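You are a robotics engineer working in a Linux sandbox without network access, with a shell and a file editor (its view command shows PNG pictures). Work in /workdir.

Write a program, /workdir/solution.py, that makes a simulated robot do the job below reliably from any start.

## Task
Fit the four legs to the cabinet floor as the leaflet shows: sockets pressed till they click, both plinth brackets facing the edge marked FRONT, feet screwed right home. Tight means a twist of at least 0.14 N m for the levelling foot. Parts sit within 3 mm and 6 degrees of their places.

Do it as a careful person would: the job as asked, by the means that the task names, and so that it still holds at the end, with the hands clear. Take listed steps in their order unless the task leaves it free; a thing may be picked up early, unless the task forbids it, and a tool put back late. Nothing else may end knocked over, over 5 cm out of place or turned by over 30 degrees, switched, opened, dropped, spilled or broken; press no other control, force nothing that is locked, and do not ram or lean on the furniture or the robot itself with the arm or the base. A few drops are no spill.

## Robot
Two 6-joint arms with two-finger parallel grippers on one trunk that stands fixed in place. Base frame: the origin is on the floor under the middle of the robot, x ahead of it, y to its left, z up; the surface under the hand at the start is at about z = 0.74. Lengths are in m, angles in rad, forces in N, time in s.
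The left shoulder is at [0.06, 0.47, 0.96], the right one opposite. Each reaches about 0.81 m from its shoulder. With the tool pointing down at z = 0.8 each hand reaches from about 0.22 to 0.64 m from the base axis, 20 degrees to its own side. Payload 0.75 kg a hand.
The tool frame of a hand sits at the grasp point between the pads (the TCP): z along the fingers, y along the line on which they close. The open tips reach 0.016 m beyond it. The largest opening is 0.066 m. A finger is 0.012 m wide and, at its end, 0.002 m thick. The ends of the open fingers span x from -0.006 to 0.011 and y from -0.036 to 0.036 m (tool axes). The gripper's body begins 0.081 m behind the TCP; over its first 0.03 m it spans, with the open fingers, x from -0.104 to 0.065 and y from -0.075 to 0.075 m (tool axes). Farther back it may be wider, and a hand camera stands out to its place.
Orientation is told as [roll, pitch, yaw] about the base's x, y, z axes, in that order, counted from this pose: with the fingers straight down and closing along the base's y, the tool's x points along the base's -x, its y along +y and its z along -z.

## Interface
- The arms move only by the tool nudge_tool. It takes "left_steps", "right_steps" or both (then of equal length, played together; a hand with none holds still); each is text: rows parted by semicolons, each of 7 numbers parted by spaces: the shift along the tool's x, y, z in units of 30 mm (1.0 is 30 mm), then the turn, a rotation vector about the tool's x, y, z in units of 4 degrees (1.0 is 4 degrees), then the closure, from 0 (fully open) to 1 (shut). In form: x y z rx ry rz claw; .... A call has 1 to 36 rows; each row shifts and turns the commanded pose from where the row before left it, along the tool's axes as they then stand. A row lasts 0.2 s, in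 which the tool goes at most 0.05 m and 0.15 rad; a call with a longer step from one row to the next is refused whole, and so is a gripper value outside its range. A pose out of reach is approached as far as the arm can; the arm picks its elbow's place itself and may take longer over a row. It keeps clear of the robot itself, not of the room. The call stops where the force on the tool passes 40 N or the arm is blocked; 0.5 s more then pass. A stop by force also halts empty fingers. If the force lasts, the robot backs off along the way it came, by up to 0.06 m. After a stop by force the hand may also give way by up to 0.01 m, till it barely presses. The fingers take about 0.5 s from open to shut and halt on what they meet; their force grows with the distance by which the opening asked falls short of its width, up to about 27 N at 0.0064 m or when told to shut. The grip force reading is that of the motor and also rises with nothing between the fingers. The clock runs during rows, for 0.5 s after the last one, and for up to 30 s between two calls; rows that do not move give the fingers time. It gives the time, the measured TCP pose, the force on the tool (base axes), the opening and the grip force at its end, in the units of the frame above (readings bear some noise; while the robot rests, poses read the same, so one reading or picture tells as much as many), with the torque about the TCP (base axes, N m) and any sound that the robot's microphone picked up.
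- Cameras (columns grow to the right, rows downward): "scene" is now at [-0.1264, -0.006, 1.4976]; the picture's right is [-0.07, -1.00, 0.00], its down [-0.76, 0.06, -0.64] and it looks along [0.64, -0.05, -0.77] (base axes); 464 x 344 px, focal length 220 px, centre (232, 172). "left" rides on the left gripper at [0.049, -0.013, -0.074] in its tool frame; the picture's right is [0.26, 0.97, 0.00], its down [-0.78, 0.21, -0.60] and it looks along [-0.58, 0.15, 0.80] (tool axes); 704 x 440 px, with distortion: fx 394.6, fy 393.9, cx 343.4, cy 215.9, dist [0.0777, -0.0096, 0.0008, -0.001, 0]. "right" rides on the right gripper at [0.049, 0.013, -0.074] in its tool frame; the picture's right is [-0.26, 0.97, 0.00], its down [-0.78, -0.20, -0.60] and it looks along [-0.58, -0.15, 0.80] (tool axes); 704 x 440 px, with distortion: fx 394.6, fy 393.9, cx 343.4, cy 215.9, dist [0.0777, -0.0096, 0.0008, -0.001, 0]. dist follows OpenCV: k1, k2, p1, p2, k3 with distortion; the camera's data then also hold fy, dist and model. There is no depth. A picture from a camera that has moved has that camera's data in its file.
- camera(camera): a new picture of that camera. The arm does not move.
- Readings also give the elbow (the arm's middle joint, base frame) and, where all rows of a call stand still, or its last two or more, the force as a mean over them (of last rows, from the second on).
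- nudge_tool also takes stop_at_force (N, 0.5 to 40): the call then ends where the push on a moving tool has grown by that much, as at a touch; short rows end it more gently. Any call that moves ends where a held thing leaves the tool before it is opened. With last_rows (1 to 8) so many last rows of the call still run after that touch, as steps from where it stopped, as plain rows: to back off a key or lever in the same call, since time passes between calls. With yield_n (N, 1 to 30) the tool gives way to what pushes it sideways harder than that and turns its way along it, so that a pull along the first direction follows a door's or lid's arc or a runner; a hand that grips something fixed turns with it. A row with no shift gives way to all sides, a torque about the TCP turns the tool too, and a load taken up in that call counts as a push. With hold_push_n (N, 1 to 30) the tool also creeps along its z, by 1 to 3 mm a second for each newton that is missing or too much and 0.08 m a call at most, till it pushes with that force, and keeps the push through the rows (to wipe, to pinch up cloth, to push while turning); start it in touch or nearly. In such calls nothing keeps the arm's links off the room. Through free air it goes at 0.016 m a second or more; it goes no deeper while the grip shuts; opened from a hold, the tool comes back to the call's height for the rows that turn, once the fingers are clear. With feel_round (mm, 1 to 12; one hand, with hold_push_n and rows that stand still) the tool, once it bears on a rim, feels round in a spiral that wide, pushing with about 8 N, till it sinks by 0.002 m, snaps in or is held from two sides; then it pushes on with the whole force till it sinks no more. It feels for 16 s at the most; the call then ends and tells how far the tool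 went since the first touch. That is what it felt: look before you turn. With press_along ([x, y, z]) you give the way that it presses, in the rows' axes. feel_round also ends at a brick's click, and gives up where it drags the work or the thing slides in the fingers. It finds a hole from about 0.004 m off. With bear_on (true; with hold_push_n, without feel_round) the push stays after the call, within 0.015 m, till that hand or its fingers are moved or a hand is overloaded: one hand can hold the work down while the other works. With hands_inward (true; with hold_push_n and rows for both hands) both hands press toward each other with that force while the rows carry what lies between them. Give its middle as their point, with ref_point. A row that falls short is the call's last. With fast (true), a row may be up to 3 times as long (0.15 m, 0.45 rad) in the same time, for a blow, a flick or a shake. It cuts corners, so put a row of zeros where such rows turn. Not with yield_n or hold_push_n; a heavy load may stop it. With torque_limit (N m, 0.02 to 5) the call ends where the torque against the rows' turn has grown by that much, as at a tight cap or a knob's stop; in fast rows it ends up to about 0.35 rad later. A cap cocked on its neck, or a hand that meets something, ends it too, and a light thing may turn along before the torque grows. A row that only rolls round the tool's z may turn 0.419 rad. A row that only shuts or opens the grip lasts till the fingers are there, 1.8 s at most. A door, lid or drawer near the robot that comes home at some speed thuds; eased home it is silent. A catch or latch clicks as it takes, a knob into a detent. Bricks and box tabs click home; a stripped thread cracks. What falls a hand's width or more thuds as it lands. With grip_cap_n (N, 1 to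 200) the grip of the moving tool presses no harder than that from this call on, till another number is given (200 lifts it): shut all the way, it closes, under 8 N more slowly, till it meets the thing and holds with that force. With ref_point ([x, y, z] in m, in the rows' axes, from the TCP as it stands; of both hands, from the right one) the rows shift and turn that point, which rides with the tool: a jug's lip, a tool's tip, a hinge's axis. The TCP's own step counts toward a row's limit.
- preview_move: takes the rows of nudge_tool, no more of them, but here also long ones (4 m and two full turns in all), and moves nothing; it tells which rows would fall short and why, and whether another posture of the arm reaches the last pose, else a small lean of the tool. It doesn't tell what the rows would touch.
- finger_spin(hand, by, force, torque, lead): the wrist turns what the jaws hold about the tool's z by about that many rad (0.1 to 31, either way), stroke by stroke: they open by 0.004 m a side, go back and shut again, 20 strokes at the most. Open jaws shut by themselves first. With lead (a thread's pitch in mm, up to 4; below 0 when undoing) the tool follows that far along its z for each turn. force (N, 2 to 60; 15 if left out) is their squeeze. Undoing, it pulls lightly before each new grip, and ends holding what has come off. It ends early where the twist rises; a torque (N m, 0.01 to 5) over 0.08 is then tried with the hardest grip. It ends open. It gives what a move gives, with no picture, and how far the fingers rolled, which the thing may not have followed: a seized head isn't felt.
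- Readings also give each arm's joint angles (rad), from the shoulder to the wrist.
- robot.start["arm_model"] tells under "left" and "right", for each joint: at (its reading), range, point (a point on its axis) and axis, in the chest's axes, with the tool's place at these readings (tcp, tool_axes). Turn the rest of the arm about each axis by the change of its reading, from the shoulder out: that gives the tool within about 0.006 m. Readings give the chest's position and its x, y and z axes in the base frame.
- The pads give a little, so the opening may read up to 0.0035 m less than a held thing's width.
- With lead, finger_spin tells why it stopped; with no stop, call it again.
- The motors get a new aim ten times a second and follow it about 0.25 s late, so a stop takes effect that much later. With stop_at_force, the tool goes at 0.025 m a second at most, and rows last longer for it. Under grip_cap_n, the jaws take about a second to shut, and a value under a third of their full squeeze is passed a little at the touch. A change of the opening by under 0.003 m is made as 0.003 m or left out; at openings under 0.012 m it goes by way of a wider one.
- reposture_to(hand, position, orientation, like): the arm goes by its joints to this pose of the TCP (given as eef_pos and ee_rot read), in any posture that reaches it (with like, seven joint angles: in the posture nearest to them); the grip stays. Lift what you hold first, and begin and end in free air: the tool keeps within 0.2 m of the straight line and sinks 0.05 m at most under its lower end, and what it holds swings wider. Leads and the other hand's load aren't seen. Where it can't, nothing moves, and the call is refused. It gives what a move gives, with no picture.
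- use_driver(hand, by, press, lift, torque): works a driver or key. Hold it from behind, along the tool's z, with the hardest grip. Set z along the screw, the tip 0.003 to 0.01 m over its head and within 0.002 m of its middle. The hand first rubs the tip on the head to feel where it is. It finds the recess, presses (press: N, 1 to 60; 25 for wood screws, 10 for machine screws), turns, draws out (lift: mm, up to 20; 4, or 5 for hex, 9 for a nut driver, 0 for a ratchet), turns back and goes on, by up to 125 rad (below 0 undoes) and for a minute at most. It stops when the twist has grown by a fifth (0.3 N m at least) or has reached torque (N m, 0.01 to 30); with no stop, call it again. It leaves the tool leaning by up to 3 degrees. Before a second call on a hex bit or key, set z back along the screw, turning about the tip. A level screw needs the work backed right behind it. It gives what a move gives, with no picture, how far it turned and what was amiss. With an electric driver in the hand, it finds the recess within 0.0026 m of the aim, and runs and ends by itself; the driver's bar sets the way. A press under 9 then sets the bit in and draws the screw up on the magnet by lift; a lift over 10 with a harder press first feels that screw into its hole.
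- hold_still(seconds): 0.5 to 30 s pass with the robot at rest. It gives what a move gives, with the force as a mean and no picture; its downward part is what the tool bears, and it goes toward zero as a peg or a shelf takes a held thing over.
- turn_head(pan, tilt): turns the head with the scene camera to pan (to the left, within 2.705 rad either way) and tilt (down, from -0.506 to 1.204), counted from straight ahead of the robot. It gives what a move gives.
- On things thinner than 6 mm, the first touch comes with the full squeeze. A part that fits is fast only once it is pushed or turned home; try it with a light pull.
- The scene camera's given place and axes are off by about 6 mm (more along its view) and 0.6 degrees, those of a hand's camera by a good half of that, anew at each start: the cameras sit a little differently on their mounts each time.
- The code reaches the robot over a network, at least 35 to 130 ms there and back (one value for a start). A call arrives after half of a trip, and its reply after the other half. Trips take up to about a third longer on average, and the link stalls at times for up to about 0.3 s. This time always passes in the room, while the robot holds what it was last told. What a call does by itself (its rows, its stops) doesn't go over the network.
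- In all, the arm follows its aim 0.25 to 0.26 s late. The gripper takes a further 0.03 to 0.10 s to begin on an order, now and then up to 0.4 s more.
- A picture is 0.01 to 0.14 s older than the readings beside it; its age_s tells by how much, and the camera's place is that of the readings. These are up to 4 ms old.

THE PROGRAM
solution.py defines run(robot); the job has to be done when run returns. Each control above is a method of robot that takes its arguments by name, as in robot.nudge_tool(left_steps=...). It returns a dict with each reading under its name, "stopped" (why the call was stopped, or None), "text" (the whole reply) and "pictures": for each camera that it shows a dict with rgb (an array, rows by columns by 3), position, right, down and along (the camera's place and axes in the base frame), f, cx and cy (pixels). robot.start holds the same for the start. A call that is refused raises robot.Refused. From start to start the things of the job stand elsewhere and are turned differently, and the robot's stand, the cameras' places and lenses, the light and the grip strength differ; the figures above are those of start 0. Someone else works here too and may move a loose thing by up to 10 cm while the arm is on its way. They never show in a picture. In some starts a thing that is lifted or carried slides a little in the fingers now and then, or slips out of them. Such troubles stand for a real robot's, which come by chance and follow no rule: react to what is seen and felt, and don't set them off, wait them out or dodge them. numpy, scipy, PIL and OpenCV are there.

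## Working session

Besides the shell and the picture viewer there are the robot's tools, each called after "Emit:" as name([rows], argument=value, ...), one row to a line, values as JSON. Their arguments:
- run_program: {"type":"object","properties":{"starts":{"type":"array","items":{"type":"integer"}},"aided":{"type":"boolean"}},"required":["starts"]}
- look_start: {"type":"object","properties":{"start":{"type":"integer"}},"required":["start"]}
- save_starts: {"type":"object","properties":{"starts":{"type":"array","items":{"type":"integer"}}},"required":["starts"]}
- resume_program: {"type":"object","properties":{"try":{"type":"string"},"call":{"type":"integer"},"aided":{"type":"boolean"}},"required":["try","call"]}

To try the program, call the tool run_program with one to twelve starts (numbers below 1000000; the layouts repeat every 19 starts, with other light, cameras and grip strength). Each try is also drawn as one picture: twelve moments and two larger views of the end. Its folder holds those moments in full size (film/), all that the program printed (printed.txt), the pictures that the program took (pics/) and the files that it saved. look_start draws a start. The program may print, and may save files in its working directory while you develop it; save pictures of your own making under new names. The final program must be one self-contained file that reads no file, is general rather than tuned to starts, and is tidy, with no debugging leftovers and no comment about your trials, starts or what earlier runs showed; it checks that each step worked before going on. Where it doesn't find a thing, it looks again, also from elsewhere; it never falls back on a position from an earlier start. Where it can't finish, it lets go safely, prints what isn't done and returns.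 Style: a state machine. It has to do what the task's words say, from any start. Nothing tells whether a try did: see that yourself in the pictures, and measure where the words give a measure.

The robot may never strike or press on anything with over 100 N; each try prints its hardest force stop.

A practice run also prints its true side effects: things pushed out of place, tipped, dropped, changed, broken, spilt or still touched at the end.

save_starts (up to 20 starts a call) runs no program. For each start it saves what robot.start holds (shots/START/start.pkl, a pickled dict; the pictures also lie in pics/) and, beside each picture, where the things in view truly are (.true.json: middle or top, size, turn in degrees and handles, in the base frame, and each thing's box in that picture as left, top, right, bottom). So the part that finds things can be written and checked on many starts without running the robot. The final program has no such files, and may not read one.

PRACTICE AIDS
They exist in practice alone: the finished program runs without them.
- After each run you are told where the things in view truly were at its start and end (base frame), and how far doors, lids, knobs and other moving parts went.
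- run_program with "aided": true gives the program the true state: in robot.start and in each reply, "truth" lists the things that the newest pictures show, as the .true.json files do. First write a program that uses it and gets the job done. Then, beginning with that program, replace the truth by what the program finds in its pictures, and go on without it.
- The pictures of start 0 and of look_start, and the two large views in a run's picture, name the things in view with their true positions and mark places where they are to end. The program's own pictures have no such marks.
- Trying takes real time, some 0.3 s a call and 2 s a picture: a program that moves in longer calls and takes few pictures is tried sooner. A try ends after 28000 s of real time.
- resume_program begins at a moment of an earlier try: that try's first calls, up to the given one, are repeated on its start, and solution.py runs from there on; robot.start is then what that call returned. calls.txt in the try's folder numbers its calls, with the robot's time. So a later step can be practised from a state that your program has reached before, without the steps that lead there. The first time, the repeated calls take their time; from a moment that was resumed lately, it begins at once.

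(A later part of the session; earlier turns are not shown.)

```bash
cd /workdir && cat src/30_vision.py src/40_arm.py
```

```text
# ----------------------------------------------------------------------------
# Fitting the models to pictures
# ----------------------------------------------------------------------------

class Picture:
    """One camera picture. pose is where the camera is believed to be; screens are
    the shapes that stand in its view, as (shape, pose in the camera's frame, margin)."""

    def __init__(self, data):
        self.rgb = np.asarray(data["rgb"], np.float32)
        self.size = np.array(self.rgb.shape[1::-1])
        self.focal = np.array([data["f"], data.get("fy", data["f"])], float)
        self.centre = np.array([data["cx"], data["cy"]], float)
        self.dist = np.array(data.get("dist", np.zeros(5)), float)
        self.pose = frame(data["position"], nearest_rotation(np.array([data["right"], data["down"], data["along"]]).T))
        self.screens = []
        self.channels = {}

    def pixels(self, points):
        """Pixels of points given in the camera's frame."""
        xy = np.clip(points[..., :2] / np.maximum(points[..., 2:], 1e-4), -1.5, 1.5)
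        x, y = xy[..., 0], xy[..., 1]
        k1, k2, p1, p2, k3 = self.dist
        r2 = x * x + y * y
        gain = 1 + r2 * (k1 + r2 * (k2 + r2 * k3))
        return np.stack([x * gain + 2 * p1 * x * y + p2 * (r2 + 2 * x * x),
                         y * gain + p1 * (r2 + 2 * y * y) + 2 * p2 * x * y], -1) * self.focal + self.centre

    def project(self, points):
        return self.pixels(moved(inverse(self.pose), points))

    def on_plane(self, pixels, z):
        """Where the sight lines of the pixels meet the level z."""
        matrix = np.array([[self.focal[0], 0, self.centre[0]], [0, self.focal[1], self.centre[1]], [0, 0, 1]])
        flat = cv2.undistortPoints(np.array(pixels, float).reshape(-1, 1, 2), matrix, self.dist)[:, 0]
        rays = np.c_[flat, np.ones(len(flat))] @ self.pose[:3, :3].T
        return self.pose[:3, 3] + rays * ((z - self.pose[2, 3]) / np.minimum(rays[:, 2], -1e-3))[:, None]

    def inside(self, pixels, border=3):
        return np.all((pixels >= border) & (pixels < self.size - border), -1)

    def channel(self, colour):
        """The picture in values in which things of that colour are low."""
        if colour not in self.channels:
            rgb = cv2.GaussianBlur(self.rgb, (0, 0), 0.8)
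            r, g, b = rgb.transpose(2, 0, 1)
            if colour == "black":
                layers = [np.log(rgb.mean(2) + 25)]
            elif colour == "white":
                layers = [-np.log(np.minimum(r, b) + 60)]
            elif colour == "orange":
                layers = [2.0 * np.log((g + 20) / (r + 20)), 0.4 * np.log(r + 25)]
            else:
                layers = [1.5 * np.log((r + 25) / (b + 25)), np.log(g + 25)]
            self.channels[colour] = [layer.astype(np.float32) for layer in layers]
        return self.channels[colour]

    def edge_maps(self, colour):
        """Half-size maps of how near an edge of each direction is: sixteen directions in
        which the colour begins, then eight for edges of either sign."""
        if (colour, "edges") not in self.channels:
            small = [cv2.resize(layer, None, fx=0.5, fy=0.5, interpolation=cv2.INTER_AREA) for layer in self.channel(colour)]
            slopes = np.array([[cv2.Sobel(layer, -1, dx, 1 - dx) / 8 for dx in (1, 0)] for layer in small])
            total = np.sum(slopes ** 2, (0, 1)) + 1e-9
            maps = np.empty((24,) + total.shape, np.float32)
            for k in range(8):
                across = np.float32(np.cos(k * np.pi / 8)) * slopes[:, 0] + np.float32(np.sin(k * np.pi / 8)) * slopes[:, 1]
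                power = np.sum(across ** 2, 0)
                strength = np.maximum(np.sqrt(power) * (power / total) ** 4 - 0.008, 0)
                strength /= strength + 0.04
                for index, part in ((k, across[0] < 0), (k + 8, across[0] >= 0)):
                    widened = cv2.dilate(strength * part, np.ones((3, 3), np.uint8))
                    maps[index] = 0.7 * cv2.GaussianBlur(widened, (0, 0), 1.0) + 0.3 * strength * part
                maps[k + 16] = np.maximum(maps[k], maps[k + 8])
            self.channels[colour, "edges"] = maps
        return self.channels[colour, "edges"]

    def hidden(self, points):
        """Whether points in the camera's frame lie behind one of the screens."""
        hit = np.zeros(len(points), bool)
        for shape, pose, margin in self.screens:
            back = inverse(pose)
            hit |= shape.blocks(back[:3, 3], moved(back, points), margin=margin)
        return hit

    def covered(self):
        """A half-size mask of what the screens hide."""
        grid = np.stack(np.meshgrid(np.arange(4, self.size[0], 8), np.arange(4, self.size[1], 8)), -1)
        rays = np.c_[(grid.reshape(-1, 2) - self.centre) / self.focal, np.ones(grid.size // 2)]
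        mask = self.hidden(0.15 * rays).reshape(grid.shape[:2]).astype(np.uint8)
        return cv2.dilate(cv2.resize(mask, tuple(self.size // 2), interpolation=cv2.INTER_NEAREST), np.ones((7, 7))) > 0

    def shows(self, colour):
        """A half-size mask of where there may be something of that colour."""
        free = ~self.covered()

        def low(name, by):
            layer = cv2.resize(self.channel(name)[0], tuple(self.size // 2), interpolation=cv2.INTER_AREA)
            return free & (layer < np.percentile(layer[free], 60) - by)

        if colour == "blue":
            r, _, b = cv2.resize(self.rgb, tuple(self.size // 2), interpolation=cv2.INTER_AREA).transpose(2, 0, 1)
            return cv2.dilate(np.uint8(b > 1.25 * r + 10), np.ones((3, 3))) > 0
        if colour == "grey":
            mask, share = ~low("black", 0.75) & (low("grey", 0.25) | low("black", 0.15)), 0.5
        else:
            mask, share = (low("black", 0.4), 0.5) if colour == "black" else (low("orange", 0.25), 0.15)
        return cv2.GaussianBlur(np.float32(mask), (0, 0), 5) > share

    def spots(self, mask, z, step, within=2.0):
        """The points of a level grid over the table that show within a half-size mask."""
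        grid = np.mgrid[0.18:0.92:step, -0.66:0.66:step].reshape(2, -1).T
        points = moved(inverse(self.pose), np.c_[grid, np.full(len(grid), z)])
        pixels = self.pixels(points)
        index = np.flatnonzero(self.inside(pixels) & (points[:, 2] > 0.05) & (np.linalg.norm(points, axis=1) < within))
        x, y = (pixels[index] / 2).astype(int).T
        return grid[index[mask[y, x]]]


class Outline:
    """The visible edge samples of a shape at a pose in the camera's frame. A whole
    outline keeps those that lie outside the picture or behind its screens."""

    def __init__(self, picture, shape, pose, whole=False):
        eye = inverse(pose)[:3, 3]
        points, tangents, sides = shape.samples(eye)
        placed = moved(pose, points)
        index = np.flatnonzero((placed[:, 2] > 0.01) & (whole | picture.inside(picture.pixels(placed))))
        index = index[~shape.blocks(eye, points[index], margin=-0.0002)]
        index = index if whole else index[~picture.hidden(placed[index])]
        points, tangents, sides = points[index], tangents[index], sides[index].astype(float)
        sight = points - eye
        left = unit(np.cross(tangents, sight)) * np.linalg.norm(sight, axis=1, keepdims=True) * 2 / picture.focal[0]
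        covered = [shape.blocks(eye, points + way * left, length=9.0).astype(float) for way in (1, -1)]
        self.sides = np.where(sides != 0, sides, covered[0] - covered[1])
        self.index, self.points, self.tangents = index, points, tangents
        self.pixels = picture.pixels(moved(pose, points))
        self.along = unit(picture.pixels(moved(pose, points + 1e-4 * tangents)) - self.pixels)
        self.normals = np.c_[self.along[:, 1], -self.along[:, 0]]


def edge_strength(picture, colour, outline, reach):
    """How much of an edge there is at each whole step across each sample, from -reach to reach."""
    steps = np.arange(-reach - 2, reach + 3, dtype=np.float32)
    grid = (outline.pixels[:, None, None] + outline.normals[:, None, None] * steps[:, None]
            + outline.along[:, None, None] * np.array([-1.5, 0, 1.5])[:, None, None]).astype(np.float32)
    grid = grid.reshape(-1, len(steps), 2)
    slopes = []
    for layer in picture.channel(colour):
        profile = cv2.remap(layer, grid, None, cv2.INTER_LINEAR, borderMode=cv2.BORDER_REPLICATE)
        profile = profile.reshape(-1, 3, len(steps)).mean(1)
        slopes.append((profile[:, 2:] - profile[:, :-2]) / 2)
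    strength = np.sqrt(sum(slope ** 2 for slope in slopes))
    if colour != "grey":
        strength[slopes[0] * outline.sides[:, None] > 0] = 0
    return strength


def find_edges(picture, colour, outline, reach):
    """For each sample the offset to the likeliest edge across it, and that edge's weight."""
    strength = edge_strength(picture, colour, outline, reach)
    before, here, after = strength[:, :-2], strength[:, 1:-1], strength[:, 2:]
    steps = np.arange(-reach, reach + 1)
    merit = np.where((here >= before) & (here > after), here / (here + 0.04), 0) * np.exp(-0.5 * (steps / (0.8 * reach)) ** 2)
    pick = (np.arange(len(here)), merit.argmax(1))
    bend = np.minimum(before[pick] - 2 * here[pick] + after[pick], -1e-9)
    offsets = steps[pick[1]] + np.clip(0.5 * (before[pick] - after[pick]) / bend, -0.5, 0.5)
    return offsets, np.where(merit[pick] > 0, np.clip((here[pick] - 0.012) / 0.03, 0, 1), 0)


class Fit:
    """A fitted pose in the camera's frame. match is the share of the sure edges that were
    found, support their number, and information what the picture alone tells of the pose."""

    def __init__(self, pose, match=0.0, support=0.0, information=np.zeros((6, 6))):
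        self.pose, self.match, self.support, self.information = pose, match, support, information


def pose_slopes(picture, pose, points, normals):
    """Pixels of the points, and how they move across their edges with a twist of the pose."""
    pixels = picture.pixels(moved(pose, points))
    step = 1e-5
    rate = np.stack([np.sum((picture.pixels(moved(pose, points + step * axis)) - pixels) * normals, 1)
                     for axis in np.eye(3)], 1) / step
    return pixels, np.c_[rate, np.cross(points, rate)]


def refine(picture, shape, pose, doubt, prior=None, reaches=(6, 4, 3, 2)):
    """Pulls a pose in the camera's frame onto the picture's edges. It is held to the prior
    pose as far as doubt, the covariance of its twist, demands."""
    prior = pose if prior is None else prior
    stiffness = np.linalg.inv(doubt)
    for reach in reaches:
        outline = Outline(picture, shape, pose)
        if len(outline.points) < 8:
            return Fit(pose)
        offsets, weights = find_edges(picture, shape.colour, outline, reach)
        targets = outline.pixels + outline.normals * offsets[:, None]
        for width in (0.7 * reach, 0.45 * reach, 0.3 * reach):
            pixels, slopes = pose_slopes(picture, pose, outline.points, outline.normals)
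            misses = np.sum((targets - pixels) * outline.normals, 1)
            trust = weights / (1 + (misses / max(width, 0.8)) ** 2) ** 2 / max(width, 0.8) ** 2
            information = slopes.T @ (slopes * trust[:, None])
            pull = slopes.T @ (trust * misses) - stiffness @ gap(prior, pose)
            pose = nudged(pose, np.linalg.solve(information + stiffness, pull))
    hits = weights * np.exp(-0.5 * (misses / 1.2) ** 2)
    sure = outline.sides != 0
    return Fit(pose, hits[sure].sum() / max(sure.sum(), 1), hits.sum(), information)


def merits(picture, colour, outline, poses, covered=None):
    """How well the outline lies on the picture's edges at each of many poses in the camera's frame."""
    keep = slice(None, None, 1 + len(outline.points) // 110)
    sides = outline.sides[keep] * (colour != "grey")
    turns = poses[:, :3, :3].transpose(0, 2, 1).astype(np.float32)
    points = outline.points[keep].astype(np.float32) @ turns + poses[:, None, :3, 3].astype(np.float32)
    tangents = outline.tangents[keep].astype(np.float32) @ turns
    along = tangents[..., :2] - points[..., :2] * (tangents[..., 2:] / points[..., 2:])
    direction = np.rint(np.arctan2(-along[..., 0], along[..., 1]) * (8 / np.pi)).astype(int)
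    layer = np.where(sides == 0, 16 + direction % 8, (direction + 8 * (sides < 0)) % 16)
    pixels = picture.pixels(points)
    x, y = np.clip(np.rint(pixels / 2 - 0.25).astype(int), 0, picture.size // 2 - 1).transpose(2, 0, 1)
    seen = picture.inside(pixels) if covered is None else picture.inside(pixels) & ~covered[y, x]
    return np.where(seen, picture.edge_maps(colour)[layer, y, x], 0.15).mean(1)


def twisted(pose, twists):
    """The poses that many twists lead to."""
    steps = np.tile(np.eye(4), (len(twists), 1, 1))
    steps[:, :3, :3] = Rotation.from_rotvec(twists[:, 3:]).as_matrix()
    steps[:, :3, 3] = twists[:, :3]
    return pose @ steps


def locate(picture, shape, pose, doubt, count=2000, tries=3):
    """Searches round a pose in the camera's frame, as far as the doubt in it suggests,
    and refines the likeliest finds."""
    outline = Outline(picture, shape, pose)
    if len(outline.points) < 8:
        return Fit(pose)
    random, root = np.random.default_rng(0), np.linalg.cholesky(doubt)

    def rate(draws):
        return merits(picture, shape.colour, outline, twisted(pose, draws @ root.T)) * (1 - 0.006 * np.sum(draws ** 2, 1))

    draws = random.normal(size=(count, 6))
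    draws = draws[np.argsort(-rate(draws))[:12]]
    for width in (0.3, 0.15, 0.07):
        near = draws[:, None] + random.normal(size=(12, 40, 6)) * width * (np.arange(40) > 0)[:, None]
        rating = rate(near.reshape(-1, 6)).reshape(12, 40)
        draws = near[np.arange(12), rating.argmax(1)]
    starts = [pose] + list(twisted(pose, draws[np.argsort(-rating.max(1))[:tries]] @ root.T))
    return max((refine(picture, shape, start, doubt, pose) for start in starts), key=lambda fit: fit.support * (1 + fit.match))



def detect(picture, shape, rest, spots, yaws, spacing, most):
    """The likeliest poses of a shape that lies in its resting pose at one of the spots, turned by one of the yaws."""
    view, covered = inverse(picture.pose), picture.covered()
    tiles = np.floor(spots / (4 * spacing))
    ratings, poses = [np.zeros(0)], [np.zeros((0, 4, 4))]
    for tile in np.unique(tiles, axis=0):
        here = spots[np.all(tiles == tile, 1)]
        for k, yaw in enumerate(yaws):
            middle = upright(*here.mean(0), 0, yaw) @ rest
            if k % 3 == 0:
                outline = Outline(picture, shape, view @ middle, whole=True)
            poses.append(np.tile(middle, (len(here), 1, 1)))
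            poses[-1][:, :2, 3] += here - here.mean(0)
            ratings.append(merits(picture, shape.colour, outline, view @ poses[-1], covered))
    ratings, poses, finds = np.concatenate(ratings), np.concatenate(poses), []
    while len(finds) < most and ratings.max(initial=0) > 0.25:
        finds.append(poses[ratings.argmax()])
        ratings[np.linalg.norm(poses[:, :2, 3] - finds[-1][:2, 3], axis=1) < spacing] = 0
    return finds
# ----------------------------------------------------------------------------
# One arm: its true pose, and moves that allow for its sag and friction
# ----------------------------------------------------------------------------

JOINTS = [0, 1, 3, 4, 5, 6]
FULL_OPENING = 0.066
SAG = np.array([0, -21, -6, 0, 0, 0]) / 1e3
PLAY = np.array([4.5, 12, 3, 2, 4, 3]) / 1e3
STIFFNESS = np.array([65, 215, 215, 31, 60, 20])
# Joint offsets, tool twist, give of four joints under gravity, and the shoulder's twist.
ERROR_SIGMA = np.r_[np.array([1.5, 1, 1, 3.5, 2.5, 3]) * DEG, spread(0.7, 1.5, 0.2, 0.2),
                    [0.02, 0.03, 0.03, 0.04], spread(1.5, 1.5, 0.3, 0.3)]
STILL = np.zeros(6)


def screws(axes, pivots, point):
    """Columns of the shift and turn at a point for unit turns about the axes."""
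    return np.vstack([np.cross(axes, point - pivots).T, axes.T])


def split(pose, other):
    """The way between two poses as rows that the robot accepts."""
    way = gap(pose, other)
    count = int(max(np.linalg.norm(way[:3]) / 0.049, np.linalg.norm(way[3:]) / 0.147)) + 1
    stops = [blend(pose, other, k / count) for k in range(count + 1)]
    return [gap(a, b) for a, b in zip(stops, stops[1:])]


class Arm:
    """Poses are those of the true tool. goal holds the joint angles that the last row was to
    reach, aim what the motors were told for that, and slack the part of it that friction takes."""

    def __init__(self, robot, side):
        self.robot, self.side = robot, side
        self.sign = 1 if side == "left" else -1
        model, chest = robot.start["arm_model"][side], np.array(robot.start["chest position"])
        self.zero = np.array(model["at"])[JOINTS]
        self.limits = np.array(model["range"])[JOINTS].T
        self.pivots = np.array(model["point"])[JOINTS] + chest
        self.axes = unit(np.array(model["axis"])[JOINTS])
        self.tip = frame(model["tcp"] + chest, nearest_rotation(np.array(model["tool_axes"]).T))
        self.shoulder = self.pivots[1]
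        self.span = np.linalg.norm(np.diff(self.pivots[[1, 2, 4]], axis=0), axis=1).sum()
        self.hand_length = np.linalg.norm(self.tip[:3, 3] - self.pivots[4])
        self.drawn_mount = self.mount = inverse(self.tip) @ Picture(robot.start["pictures"][side]).pose
        self.errors = np.zeros(len(ERROR_SIGMA))
        self.slack = np.zeros(6)
        self.claw = 0.0
        self.clicks = 0
        self.read(robot.start)
        self.anchor()

    # Kinematics

    def chain(self, angles):
        """The tool's pose as it is read, and each joint's pivot and axis, at these angles."""
        pose, pivots, axes = np.eye(4), np.empty((6, 3)), np.empty((6, 3))
        for j in range(6):
            pivots[j], axes[j] = moved(pose, self.pivots[j]), pose[:3, :3] @ self.axes[j]
            turn = exp_rot(self.axes[j] * (angles[j] - self.zero[j]))
            pose = pose @ frame(self.pivots[j] - turn @ self.pivots[j], turn)
        return pose @ self.tip, pivots, axes

    def levers(self, angles):
        """How gravity bears on the second to fifth joint."""
        pose, pivots, axes = self.chain(angles)
        arms = np.array([(pivots[2] + pivots[4]) / 2, pivots[4], pose[:3, 3], pose[:3, 3]]) - pivots[1:5]
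        return arms[:, 0] * axes[1:5, 1] - arms[:, 1] * axes[1:5, 0]

    def true_chain(self, angles):
        offsets = self.errors[:6] + np.r_[0, self.levers(angles) * self.errors[12:16], 0]
        pose, pivots, axes = self.chain(angles + offsets)
        stand = nudged(frame(self.shoulder), self.errors[16:]) @ frame(-self.shoulder)
        return stand @ nudged(pose, self.errors[6:12]), moved(stand, pivots), axes @ stand[:3, :3].T

    def error_slopes(self, angles):
        """The tool's pose, and how it shifts and turns in the base's axes with each error."""
        pose, pivots, axes = self.true_chain(angles)
        joints = screws(axes, pivots, pose[:3, 3])
        stand = np.c_[np.eye(6)[:, :3], screws(np.eye(3), self.shoulder, pose[:3, 3])]
        return pose, np.c_[joints, np.kron(np.eye(2), pose[:3, :3]), joints[:, 1:5] * self.levers(angles), stand]

    def solve(self, target, angles, chain):
        """The joint angles near the given ones that bring the chain closest to the target."""
        for _ in range(40):
            pose, pivots, axes = chain(angles)
            miss = np.r_[target[:3, 3] - pose[:3, 3], log_rot(target[:3, :3] @ pose[:3, :3].T)]
            if np.abs(miss).max() < 2e-5:
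                break
            slopes = screws(axes, pivots, pose[:3, 3])
            step = np.linalg.solve(slopes.T @ slopes + 2e-5 * np.eye(6), slopes.T @ miss)
            angles = np.clip(angles + step * min(1, 0.3 / np.abs(step).max()), *self.limits)
        return angles

    def wrist(self, poses):
        """The way from the shoulder to the wrist with the tool at these poses."""
        return poses[..., :3, 3] - self.hand_length * poses[..., :3, 2] - self.shoulder

    def posture(self, pose):
        """The joint angles for a pose, with the wrist wound up the least."""
        wrist = self.wrist(pose)
        plain = np.r_[self.axes[0, 2] * np.arctan2(wrist[1], wrist[0]), self.zero[1:3], 0, self.zero[4], 0]
        return self.solve(pose, plain, self.true_chain)

    def within_reach(self, pose, share=0.98):
        """The pose, drawn in toward the shoulder if it needs more than that share of the arm's span."""
        wrist = self.wrist(pose)
        excess = np.hypot(*wrist[:2]) - np.sqrt((share * self.span) ** 2 - wrist[2] ** 2)
        return shifted(pose, -max(excess, 0) * unit(wrist * (1, 1, 0)))

    @property
    def pose(self):
        return self.true_chain(self.angles)[0]

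    # Moves

    def read(self, reply):
        side = self.side
        turn = Rotation.from_euler("xyz", reply[side + "_ee_rot"]).as_matrix() @ TOOL_DOWN
        angles = np.array(reply[side + "_joint angles"])[JOINTS]
        self.angles = self.solve(frame(reply[side + "_eef_pos"], turn), angles, self.chain)
        self.opening = reply[side + "_opening"]
        self.force = np.array(reply[side + "_wrist_force"])
        self.listen(reply)
        if "commanded pose" in reply["text"]:
            self.slack = -SAG
            self.anchor()
        return reply

    def listen(self, reply):
        sounds = " ".join(line for line in reply["text"].splitlines() if line.startswith("heard"))
        self.clicks += "snap" in sounds or "click" in sounds

    def anchor(self):
        """Takes the motors' aim to lie just as far from the joints as sag and slack explain."""
        self.goal, self.aim = self.angles, self.angles + SAG + self.slack

    def rows_to(self, target, push=0.0):
        """The rows that carry the motors' aim on to the target, and beyond it for a downward push."""
        goal = self.solve(target, self.goal, self.true_chain)
        self.slack = np.clip(self.slack + 5 * (goal - self.goal), -PLAY, PLAY)
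        pose, pivots, axes = self.chain(goal)
        aim = goal + SAG + self.slack - push * screws(axes, pivots, pose[:3, 3])[2] / STIFFNESS
        rows = split(self.chain(self.aim)[0], self.chain(aim)[0])
        self.goal, self.aim = goal, aim
        return rows

    def steps(self, rows):
        values = [(*row[:3] / 0.03, *row[3:] / (4 * DEG), self.claw) for row in rows]
        return {self.side + "_steps": "; ".join(" ".join("%.5f" % value for value in row) for row in values)}

    def send(self, rows, **options):
        """Plays the rows and tells whether they ran to their end."""
        for first in range(0, len(rows), 36):
            if self.read(self.robot.nudge_tool(**self.steps(rows[first:first + 36]), **options))["stopped"]:
                return False
        return True

    def follow(self, *targets, speed=0.2, **options):
        """Goes on from the last goal through the targets in straight lines."""
        pose, rows = self.true_chain(self.goal)[0], []
        for target in targets:
            way = gap(pose, target)
            count = int(max(np.linalg.norm(way[:3]) / (0.2 * speed), np.linalg.norm(way[3:]) / 0.13)) + 1
            for k in range(count):
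                rows += self.rows_to(blend(pose, target, (k + 1) / count))
            pose = target
        return self.send(rows + [STILL], **options)

    def move(self, *targets, **options):
        """Goes through the targets from where the free tool truly is, which makes up for earlier misses."""
        self.anchor()
        return self.follow(*targets, **options)

    def press(self, target, push):
        """Bears down at the target with about that force."""
        rows = self.rows_to(target, push)
        return self.send([row / 2 for row in rows for _ in range(2)] + [STILL])

    def line_up(self, target, point, heights, within):
        """Comes down toward the target by the given heights, till a point of the tool stands right above it."""
        for step, height in enumerate(heights):
            self.move(raised(target, height))
            aside = np.linalg.norm((moved(self.pose, point) - moved(target, point))[:2])
            askew = np.linalg.norm(gap(self.pose, target)[3:])
            log("line_up", step, round(aside * 1e3, 1), round(askew / DEG, 2), round((self.pose[2, 3] - target[2, 3] - height) * 1e3, 1))  #dbg
            if step > 0 and aside < within and askew < within * 800 * DEG:
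                return True
        return aside < 3 * within

    def grip(self, opening):
        self.claw = float(np.clip(1 - opening / FULL_OPENING, 0, 1))
        self.send([STILL] * 2)

    # The hand's camera

    def look(self):
        reply = self.robot.camera(camera=self.side)
        self.listen(reply)
        picture = Picture(reply["pictures"][self.side])
        self.angles = self.solve(picture.pose @ inverse(self.drawn_mount), self.angles, self.chain)
        picture.pose = self.pose @ self.mount
        picture.screens = [(finger_shape(self.opening), inverse(self.mount), 0.0007)]
        return picture

    def find_mount(self):
        """Learns where the camera sits on the hand from the fingers' edges in its picture."""
        picture = self.look()
        picture.screens = []
        doubt = doubt_of(spread(3.5, 4, 0.2, 0.2))
        fit = locate(picture, finger_shape(self.opening), inverse(self.drawn_mount), doubt, count=5000)
        log("mount", self.side, round(fit.match, 2), f6(gap(self.drawn_mount, inverse(fit.pose))))  #dbg
        if fit.match > 0.6:
            self.mount = inverse(fit.pose)
        return fit.match > 0.6


def move_together(paths):
    """Takes each arm through its own list of poses, all in step and in short rows."""
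    rows = {}
    for arm, path in paths.items():
        rows[arm] = [np.sum(arm.rows_to(pose), 0) for pose in path] + [STILL]
    for first in range(0, len(rows[arm]), 36):
        steps = {key: text for arm in paths for key, text in arm.steps(rows[arm][first:first + 36]).items()}
        reply = arm.robot.nudge_tool(**steps)
        for arm in paths:
            arm.read(reply)
        if reply["stopped"]:
            break
```

```bash
cd /workdir && cat src/45_survey.py src/50_kinds.py src/55_planner.py src/60_bench.py
```

```text
# ----------------------------------------------------------------------------
# Calibration of both arms on the cabinet floor, whose place is tracked with them
# ----------------------------------------------------------------------------

class Survey:
    """Least squares over the sightings of the floor. The unknowns are the errors of
    both arms, then the floor's x, y, z and yaw."""

    def __init__(self, arms, floor):
        self.arms = arms
        self.state = np.r_[np.zeros(2 * len(ERROR_SIGMA)), floor[:3, 3], yaw_of(floor)]
        self.covariance = np.diag(np.r_[ERROR_SIGMA, ERROR_SIGMA, 0, 0, 0.01, 0] ** 2)
        self.loosen(15, 3)

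    @property
    def floor(self):
        return upright(*self.state[-4:])

    def loosen(self, shift, turn, expected=None):
        """Allows for the floor having moved by about so many mm and degrees, from the expected pose if one is given."""
        if expected is not None:
            self.state[[-4, -3, -1]] = *expected[:2, 3], yaw_of(expected)
        self.covariance[[-4, -3, -1], [-4, -3, -1]] += np.square([shift / 1e3, shift / 1e3, turn * DEG])
        self.prior, self.stiffness, self.sightings = self.state.copy(), np.linalg.inv(self.covariance), []

    def slopes(self, arm, angles):
        """The floor's expected pose in the camera's frame, and its twist for each unknown."""
        tool, rates = arm.error_slopes(angles)
        floor, own = self.floor, self.arms.index(arm) * len(ERROR_SIGMA) + np.arange(len(ERROR_SIGMA))
        table = np.zeros((6, len(self.state)))
        table[:3, own] = -rates[:3] - np.cross(rates[3:].T, floor[:3, 3] - tool[:3, 3]).T
        table[3:, own] = -rates[3:]
        table[[0, 1, 2, 5], [-4, -3, -2, -1]] = 1
        return inverse(tool @ arm.mount) @ floor, np.kron(np.eye(2), floor[:3, :3].T) @ table

    def sight(self, arm, picture, least=30):
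        """Looks for the floor in the arm's newest picture and learns from it."""
        pose, table = self.slopes(arm, arm.angles)
        doubt = table @ self.covariance @ table.T
        count = 8000 if np.trace(doubt[:3, :3]) > 1e-4 else 500
        fit = locate(picture, FLOOR, pose, 2 * doubt + doubt_of(spread(1, 1, 0.3, 0.3)), count)
        log("sight", arm.side, round(fit.match, 2), int(fit.support), f6(gap(inverse(pose) @ inverse(arm.mount), inverse(fit.pose) @ inverse(arm.mount))))  #dbg
        shot(picture, "floor", [(FLOOR, fit.pose)])  #dbg
        if fit.match < 0.6 or fit.support < least:
            return False
        at_tool = transport(inverse(fit.pose) @ inverse(arm.mount))
        noise = at_tool @ np.diag(spread(0.5, 0.5, 0.12, 0.12) ** 2) @ at_tool.T
        weight = np.linalg.inv(np.linalg.inv(fit.information + np.eye(6)) + noise)
        self.sightings.append((arm, arm.angles, fit.pose, weight))
        for robust in (False, False, True):
            self.update(robust)
        picture.pose = arm.pose @ arm.mount
        return True

    def update(self, robust):
        normal, pull = self.stiffness.copy(), self.stiffness @ (self.prior - self.state)
        for arm, angles, seen, weight in self.sightings:
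            pose, table = self.slopes(arm, angles)
            miss = gap(pose, seen)
            trust = 1 / (1 + miss @ weight @ miss / 15) if robust else 1.0
            normal += trust * table.T @ weight @ table
            pull += trust * table.T @ weight @ miss
        self.covariance = np.linalg.inv(normal)
        self.state = self.state + self.covariance @ pull
        self.arms[0].errors, self.arms[1].errors = self.state[:-4].reshape(2, -1)
# ----------------------------------------------------------------------------
# The kinds of part, and the ways to hold them
# ----------------------------------------------------------------------------

PAD = np.array([0.0033, 0, 0.008])
FINGERTIP = np.array([-0.0014, 0, 0.016])
THREAD_PITCH, THREAD_LENGTH = 3.0, 0.0117


class Kind:
    """seat is how high the part's frame stands over the floor once it is put in, lead how
    far it slides to get there, and pushes are the forces that are tried on it in turn.
    It is held at grip_height, from the given turns, and tilted by at most fit_tilt when put in."""

    def __init__(self, name, shape, legs, symmetry, seat, lead, pushes, width, grip_height, turns, fit_tilt, racked=None):
        self.name, self.shape, self.legs, self.symmetry = name, shape, legs, symmetry
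        self.seat, self.lead, self.pushes = seat, lead, pushes
        self.width, self.fit_tilt, self.racked = width, fit_tilt * DEG, racked
        self.corners = np.vstack(shape.corners)
        self.bulk = Shape(shape.colour)
        self.bulk.hull(self.corners)
        self.centre = np.array([0, 0, grip_height])
        self.round = symmetry > 2
        tilts = np.array([0, 8, 15, 22, 29, 36, 43]) * DEG
        self.grips = np.array([tool_at(self.centre, turn * DEG, tilt) @ frame(-PAD) for turn in turns for tilt in tilts])
        self.awkward = np.repeat(list(turns.values()), len(tilts))
        self.rests = [self.resting(np.eye(4))]

    def resting(self, pose):
        """The pose lifted or lowered till the part touches the level z = 0."""
        return raised(pose, -moved(pose, self.corners)[:, 2].min())

    def misfit(self, grips):
        """What it costs to put the part in with these grips."""
        tilt = np.arccos(np.clip(-grips[..., 2, 2], -1, 1))
        return np.where(tilt < self.fit_tilt, 2 * (tilt / self.fit_tilt) ** 2, np.inf)


LEGS = [(-1, 1), (-1, -1), (1, 1), (1, -1)]
FRONT_LEGS = LEGS[:2]
ALL_ROUND = dict.fromkeys(range(0, 360, 15), 0.0)
SOCKET = Kind("socket", socket_shape(), LEGS, symmetry=2, seat=0.0, lead=PEG_LENGTH, pushes=(12, 22, 30, 35, 45),
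              width=0.040, grip_height=0.021, turns={0: 0.0, 180: 0.0, 90: 0.2, 270: 0.2}, fit_tilt=18)
TUBE = Kind("tube", tube_shape(), LEGS, symmetry=4, seat=SOCKET_TOP, lead=TENON_LENGTH, pushes=(12, 22, 30),
            width=0.032, grip_height=0.040, turns=ALL_ROUND, fit_tilt=18, racked=0.030)
BRACKET = Kind("bracket", bracket_shape(), FRONT_LEGS, symmetry=1, seat=SOCKET_TOP + FLANGE_TOP,
               lead=TUBE_TOP - FLANGE_TOP, pushes=(3, 10), width=0.042, grip_height=0.011,
               turns={side + off: (off / 25) ** 2 for side in (0, 180) for off in range(-33, 34, 11)}, fit_tilt=26)
FOOT = Kind("foot", foot_shape(), LEGS, symmetry=12, seat=SOCKET_TOP + TUBE_TOP + THREAD_LENGTH,
            lead=STEM_LENGTH - THREAD_LENGTH, pushes=(2, 6), width=0.052, grip_height=0.008, turns=ALL_ROUND,
            fit_tilt=26, racked=0.034)
KINDS = [SOCKET, TUBE, BRACKET, FOOT]


def on_leg(leg, height, yaw=0.0):
    """A pose on a leg's axis, in the floor's frame."""
    return upright(leg[0] * LEG_X, leg[1] * LEG_Y, height, yaw)


class Part:
    """A part on the bench. merit tells how well it was seen; once it is fitted it has a
    leg, and a place in the floor's frame."""

    def __init__(self, kind, pose, racked=False, merit=0.0):
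        self.kind, self.pose, self.racked, self.merit = kind, pose, racked, merit
        self.leg = self.place = None
        self.fast = False

    @property
    def middle(self):
        return moved(self.pose, self.kind.centre)
# ----------------------------------------------------------------------------
# Choosing grips and ways that the arms can reach without touching anything
# ----------------------------------------------------------------------------

def hand_points():
    """Points on the open hand, with some room to spare round all but the fingertips."""
    points = []
    for share in (0, 0.15, 0.35, 0.6, 1.0):
        xs = np.array([-0.0014, 0.0035, 0.0083]) + share * np.array([-0.021, 0, 0.013])
        ys = FULL_OPENING / 2 + np.array([0, 0.002]) + share * np.array([0.005, 0.024])
        points += [(x, w * y, 0.016 - 0.051 * share) for x in xs for y in ys for w in (1, -1)]
    points += [(x, y, -0.075) for x in np.linspace(-0.108, 0.069, 7) for y in np.linspace(-0.08, 0.08, 6)]
    points += [(x, y, -0.111) for x in (-0.11, 0.071) for y in np.linspace(-0.08, 0.08, 6)]
    points += [(x, y, z) for x, z in ((0.035, -0.056), (0.072, -0.066)) for y in (-0.035, 0, 0.035)]
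    points += [(x, y, z) for z in (-0.16, -0.22) for x, y in ring_points(0.06, np.arange(8) * np.pi / 4)]
    return np.array(points)


HAND = hand_points()


class Terrain:
    """The height of everything on the table, on a grid, with each thing widened by a margin."""
    CELL, CORNER, SIZE = 0.004, np.array([0.0, -0.8]), np.array([280, 400])
    DECK_EDGE, DECK_TOP = 0.175, 0.84

    def __init__(self, table, things, margin):
        heights = np.full(self.SIZE, table, np.float32)
        heights[:round(self.DECK_EDGE / self.CELL)] = self.DECK_TOP
        solids = [moved(pose, corners) for shape, pose in things for corners in shape.corners]
        for corners in sorted(solids, key=lambda corners: corners[:, 2].max()):
            outline = cv2.convexHull(np.ascontiguousarray(self.cells(corners)[:, ::-1]))
            cv2.fillConvexPoly(heights, outline, max(corners[:, 2].max(), table))
        width = 2 * round(margin / self.CELL) + 1
        self.heights = cv2.dilate(heights, cv2.getStructuringElement(cv2.MORPH_ELLIPSE, (width, width)))

    def cells(self, points):
        return np.clip(np.rint((points[..., :2] - self.CORNER) / self.CELL), 0, self.SIZE - 1).astype(np.int32)

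    def clearance(self, poses, points):
        """For each pose, how high the lowest of its points stands over what is under it."""
        placed = points @ poses[..., :3, :3].swapaxes(-1, -2) + poses[..., None, :3, 3]
        cells = self.cells(placed)
        return (placed[..., 2] - self.heights[cells[..., 0], cells[..., 1]]).min(-1)


def effort(arm, tools, terrain):
    """What it costs the arm to work with its tool at each of these poses; endless where it cannot."""
    wrist = arm.wrist(tools)
    stretch = np.linalg.norm(wrist + 0.015 * UP, axis=-1) / arm.span
    outward = unit(wrist * (1, 1, 0))
    slope = np.arcsin(unit(wrist)[..., 2]) - np.arccos(np.minimum(stretch, 1))
    under = outward * np.sin(slope)[..., None] - UP * np.cos(slope)[..., None]
    across = np.cross(UP, outward)
    bend, sway = np.sum(tools[..., :3, 2] * under, -1), np.sum(tools[..., :3, 2] * across, -1)
    roll = np.arctan2(-np.sum(tools[..., :3, 1] * outward, -1), np.sum(tools[..., :3, 1] * across, -1))
    lean = np.arccos(np.clip(-tools[..., 2, 2], -1, 1))
    cost = (np.maximum(stretch - 0.88, 0) / 0.06) ** 2 + (lean / (20 * DEG)) ** 2 + 0.5 * (roll / (90 * DEG)) ** 2
    cost += (np.maximum(0.5 - bend, 0) / 0.2) ** 2
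    fine = (stretch < 0.972) & (stretch > 0.35) & (bend > 0.12 + 0.2 * np.abs(sway)) & (np.abs(roll) < 125 * DEG)
    fine[fine] = terrain.clearance(tools[fine], HAND) > 0
    return np.where(fine, cost, np.inf)


class Routes:
    """The cheapest ways for a part into one of the open seats, if need be by way of
    setting it down on the floor and taking it anew, with another grip or hand."""
    STOPS = [(-0.10, 0), (-0.10, 0.035), (-0.10, -0.035), (-0.065, 0), (-0.03, 0)]
    REGRASP = 4.0

    def __init__(self, arms, terrain, kind, floor, legs):
        self.kind, self.terrain, self.floor = kind, terrain, floor
        turns = np.arange(kind.symmetry) * 2 * np.pi / kind.symmetry
        self.legs = [leg for leg in legs for _ in turns]
        homes = [floor @ on_leg(leg, kind.seat, turn) for leg in legs for turn in turns]
        stops = np.array([floor @ upright(x, y, 0, yaw * DEG) @ rest for rest in kind.rests
                          for x, y in self.STOPS for yaw in range(0, 360, 15)])
        self.places = np.concatenate([homes, stops[terrain.clearance(stops, kind.corners) > -0.001]])
        self.home = np.arange(len(self.places)) < len(homes)
        self.to_go = np.where(self.home, 0.0, np.inf)
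        efforts = {arm: effort(arm, self.places[:, None] @ kind.grips, terrain) for arm in arms}
        for _ in range(1 + len(kind.rests)):
            ahead = self.to_go[:, None] + np.where(self.home[:, None], kind.misfit(kind.grips), 0)
            self.onward = {arm: (efforts[arm] + ahead).min(0) + kind.awkward for arm in arms}
            taken = np.min([(efforts[arm] + self.onward[arm]).min(1) for arm in arms], 0)
            self.to_go = np.where(self.home, 0.0, taken + self.REGRASP)

    def take(self, pose, terrain):
        """The cost, arm and grip of the best way to take the part from where it lies."""
        costs = {arm: effort(arm, pose @ self.kind.grips, terrain) + onward for arm, onward in self.onward.items()}
        arm = min(costs, key=lambda arm: costs[arm].min())
        return costs[arm].min(), arm, self.kind.grips[costs[arm].argmin()]

    def put(self, arm, grip):
        """For the part as it is held: the cost of its best place, that place on the floor, and its leg if it is a seat."""
        costs = effort(arm, self.places @ grip, self.terrain) + np.where(self.home, self.kind.misfit(grip), self.to_go)
        best = costs.argmin()
        return costs[best], inverse(self.floor) @ self.places[best], self.legs[best] if self.home[best] else None


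def way_over(arm, target, terrain, points, lowest):
    """Poses that lead up, across and down to the target with the points of the tool clear of everything."""
    start, turning = arm.pose, arm.posture(target) - arm.angles
    count = int(max(apart(start, target) / 0.038, np.linalg.norm(turning[3:]) / 0.2)) + 1
    path = np.array([frame(start[:3, 3] + share * (target[:3, 3] - start[:3, 3]),
                           arm.true_chain(arm.angles + share * turning)[0][:3, :3]) for share in np.linspace(0, 1, count + 1)])
    height = max((path[:, 2, 3] - terrain.clearance(path, points)).max() + 0.012, lowest)
    path = [arm.within_reach(raised(pose, max(height - pose[2, 3], 0))) for pose in path]
    return path[:1] + path + path[-1:] + [target]
# ----------------------------------------------------------------------------
# What is known of the bench
# ----------------------------------------------------------------------------

TABLE_HEIGHT = 0.74


def find_in_scene(picture, shape, rest, spots, yaws, least):
    """The level pose at which a large shape best fits the head camera's picture, or None."""
    doubt = doubt_of(spread(10, 6, 1, 3))
    fits = [locate(picture, shape, inverse(picture.pose) @ pose, doubt, 300, 1)
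            for pose in detect(picture, shape, rest, spots, yaws * DEG, 0.05, 4)]
    best = max(fits, key=lambda fit: fit.support, default=None)
    log("scene", [round(fit.match, 2) for fit in fits], best and xyz(picture.pose @ best.pose))  #dbg
    return levelled(picture.pose @ best.pose, rest[2, 3]) if best and best.match > least else None


def find_floor(picture):
    top = TABLE_HEIGHT + FLOOR_THICK
    labels = picture.spots(picture.shows("blue"), top, 0.012)
    return find_in_scene(picture, FLOOR, frame((-np.mean(LABEL_X), 0, top)), labels, np.arange(-90, 90, 5), 0.5)


def find_leaflet(picture):
    spots = np.mgrid[0.55:0.92:0.015, -0.3:0.3:0.015].reshape(2, -1).T
    return find_in_scene(picture, LEAFLET, frame((0, 0, TABLE_HEIGHT)), spots, np.arange(-24, 25, 4), 0.6)


class Bench:
    """The floor, the parts that are not in a hand, and what else stands on the table."""

    def __init__(self, survey, leaflet):
        self.survey = survey
        self.fixtures = [] if leaflet is None else [(LEAFLET, leaflet)]
        self.known, self.pockets = [], []

    @property
    def floor(self):
        return self.survey.floor

    @property
    def table(self):
        return self.floor[2, 3] - FLOOR_THICK

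    @property
    def parts(self):
        for part in self.known:
            if part.leg:
                part.pose = self.floor @ part.place
        return self.known

    def loose(self, kind=None):
        return [part for part in self.parts if not part.leg and kind in (None, part.kind)]

    def fitted(self, kind, leg):
        return next((part for part in self.parts if part.kind is kind and part.leg == leg), None)

    def missing(self):
        return [kind for kind in KINDS if sum(part.kind is kind for part in self.known) < len(kind.legs)]

    def forget(self, point, radius):
        """Drops what was known of the loose things round a point."""
        self.known = [part for part in self.parts if part.leg or np.linalg.norm((part.middle - point)[:2]) > radius]

    def pocket(self, part):
        return POCKET, levelled(part.pose, self.table)

    def terrain(self, margin=0.006, without=(), floor=True):
        parts = [part for part in self.parts if floor or not part.leg]
        things = [(part.kind.shape, part.pose) for part in parts if part not in without]
        things += [self.pocket(part) for part in parts if part.racked] + self.pockets + self.fixtures
        return Terrain(self.table, things + [(FLOOR, self.floor)] * floor, margin)

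    def on_floor(self, spots):
        return np.all(np.abs(moved(inverse(self.floor), np.c_[spots, np.zeros(len(spots))])[:, :2]) < FLOOR_HALF, 1)

    def screened(self, picture, target=None):
        """The picture with screens for the parts that may hide the target, or the floor."""
        view, screened = inverse(picture.pose), copy.copy(picture)
        near = [part for part in self.parts if part is not target
                and np.linalg.norm(part.middle - (target.middle if target else self.floor[:3, 3])) < (0.12 if target else 0.35)]
        screened.screens = picture.screens + [(part.kind.bulk, view @ part.pose, 0.0 if target else 0.002) for part in near]
        if target and target.racked:
            screened.screens.append((POCKET, view @ self.pocket(target)[1], 0.0))
        return screened

    def sight_floor(self, arm, picture):
        found = self.survey.sight(arm, self.screened(picture))
        picture.pose = arm.pose @ arm.mount
        return found

    def examine(self, picture, part, shift, turn, height=0.7, count=1500):
        """Fits a part near where it is expected, within about so many mm and degrees."""
        level = transport(frame(rotation=part.pose[:3, :3].T))
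        upright_round = part.kind.round and lean_of(part.pose) < 10 * DEG
        turn = 0.1 if upright_round and (part.kind is FOOT or part.racked or part.leg) else turn
        doubt = level @ doubt_of(spread(shift, height, 0.4, turn)) @ level.T
        fit = locate(self.screened(picture, part), part.kind.shape, inverse(picture.pose) @ part.pose, doubt, count, 1 + (count > 500))
        fit.seen = picture.pose @ fit.pose
        return fit

    def confirm(self, picture, part, shift=8, turn=6, count=1500):
        """Looks for a loose part where it is expected, and corrects its place."""
        fit = self.examine(picture, part, shift, turn, count=count)
        log("confirm", part.kind.name, round(fit.match, 2), int(fit.support), f6(gap(part.pose, fit.seen)))  #dbg
        if count > 500: shot(picture, part.kind.name, [(part.kind.shape, fit.pose)])  #dbg
        if fit.match < 0.55 or fit.support < 50:
            return False
        part.pose = slid(part.pose, fit.seen)
        return True

    def square_rack(self, parts):
        """The tubes' square ends are hidden in the rack, but they are turned like its rows."""
        ways = [complex(*(a.pose - b.pose)[:2, 3]) for a in parts for b in parts if a is not b and a.kind is b.kind]
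        if ways:
            yaw = np.angle(sum(way ** 4 / abs(way) ** 2 for way in ways)) / 4
            for part in self.loose():
                if part.racked:
                    turn = wrap(yaw - yaw_of(part.pose), np.pi / 2)
                    part.pose = part.pose @ upright(yaw=turn)
            log("rack yaw", round(yaw / DEG, 1), len(ways))  #dbg

    def candidates(self, picture, kind, toppled):
        """Parts of a kind that may be in the picture, in the rack or resting on the table or the floor."""
        mask = picture.shows(kind.shape.colour)
        rests = [(rest, level) for rest in (kind.rests if toppled else kind.rests[:1]) for level in (0, FLOOR_THICK)]
        if kind.racked:
            rests = [(frame((0, 0, kind.racked)), None)] + rests * toppled
        for rest, level in rests:
            rest = raised(rest, self.table + (level or 0))
            middle = moved(rest, kind.centre)
            spots = picture.spots(mask, middle[2], 0.004, 0.55)
            spots = spots[self.on_floor(spots) == bool(level)]
            turns = kind.symmetry if abs(rest[2, 2]) > 0.99 else 1
            yaws = [0.0] if kind.round and turns > 1 else np.arange(0, 360 / turns, 10) * DEG
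            for pose in detect(picture, kind.shape, shifted(rest, middle * (-1, -1, 0)), spots, yaws, 0.025, len(kind.legs) + 2):
                yield Part(kind, pose, level is None)

    def take_stock(self, picture, toppled=False):
        """Adds the parts that the picture shows, where no better seen one is known."""
        for kind in self.missing():
            for part in self.candidates(picture, kind, toppled):
                rivals = [other for other in self.parts if np.linalg.norm((other.middle - part.middle)[:2]) < 0.035]
                if any(other.leg or other.merit > 0.8 for other in rivals):
                    continue
                known, self.known = self.known, [other for other in self.known if other not in rivals]
                fit = self.examine(picture, part, 3, 6, count=150)
                part.pose, part.merit = slid(part.pose, fit.seen), fit.match * min(fit.support / 100, 1)
                found = fit.match > 0.68 and part.merit > max([0.55] + [other.merit for other in rivals])
                self.known = self.known + [part] if found else known
                if found: log("stock", kind.name, part.racked, round(fit.match, 2), int(fit.support), xyz(part.pose))  #dbg
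        self.square_rack([part for part in self.loose() if part.racked])
        shot(picture, "stock", [(part.kind.shape, inverse(picture.pose) @ part.pose) for part in self.parts])  #dbg
        keep("stock", (plain(picture), self.floor, picture.screens[0][1]))  #dbg

    def work_place(self, arms):
        """Where the floor has to lie for all legs to be in easy reach, without being drawn into anything."""
        floor, terrain = self.floor, self.terrain(margin=0.008, floor=False)
        rim = raised(np.eye(4), 0.002 - FLOOR_THICK)
        rim = moved(rim, np.vstack(FLOOR.points[:4]))
        options = np.mgrid[0.38:0.47:0.01, -0.08:0.081:0.01, -15:16:3].reshape(3, -1).T
        places = np.array([upright(x, y, floor[2, 3], yaw * DEG) for x, y, yaw in options])
        stretch = np.max([np.min([np.linalg.norm(arm.wrist(places @ on_leg(leg, FOOT.seat + 0.02) @ tool_at((0, 0, 0))), axis=1)
                                  / arm.span for arm in arms], 0) for leg in LEGS], 0)
        blocked = sum(terrain.clearance(floor + share * (places - floor), rim) < 0 for share in np.linspace(0.2, 1, 5))
        way = np.linalg.norm((places - floor)[:, :2, 3], axis=1) + 0.1 * np.abs(options[:, 2] * DEG - yaw_of(floor))
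        best = np.argmin(100 * np.maximum(stretch - 0.935, 0) + 3 * blocked + 10 * way)
        log("work place", options[best], round(stretch[best], 3), blocked[best])  #dbg
        return places[best]
```

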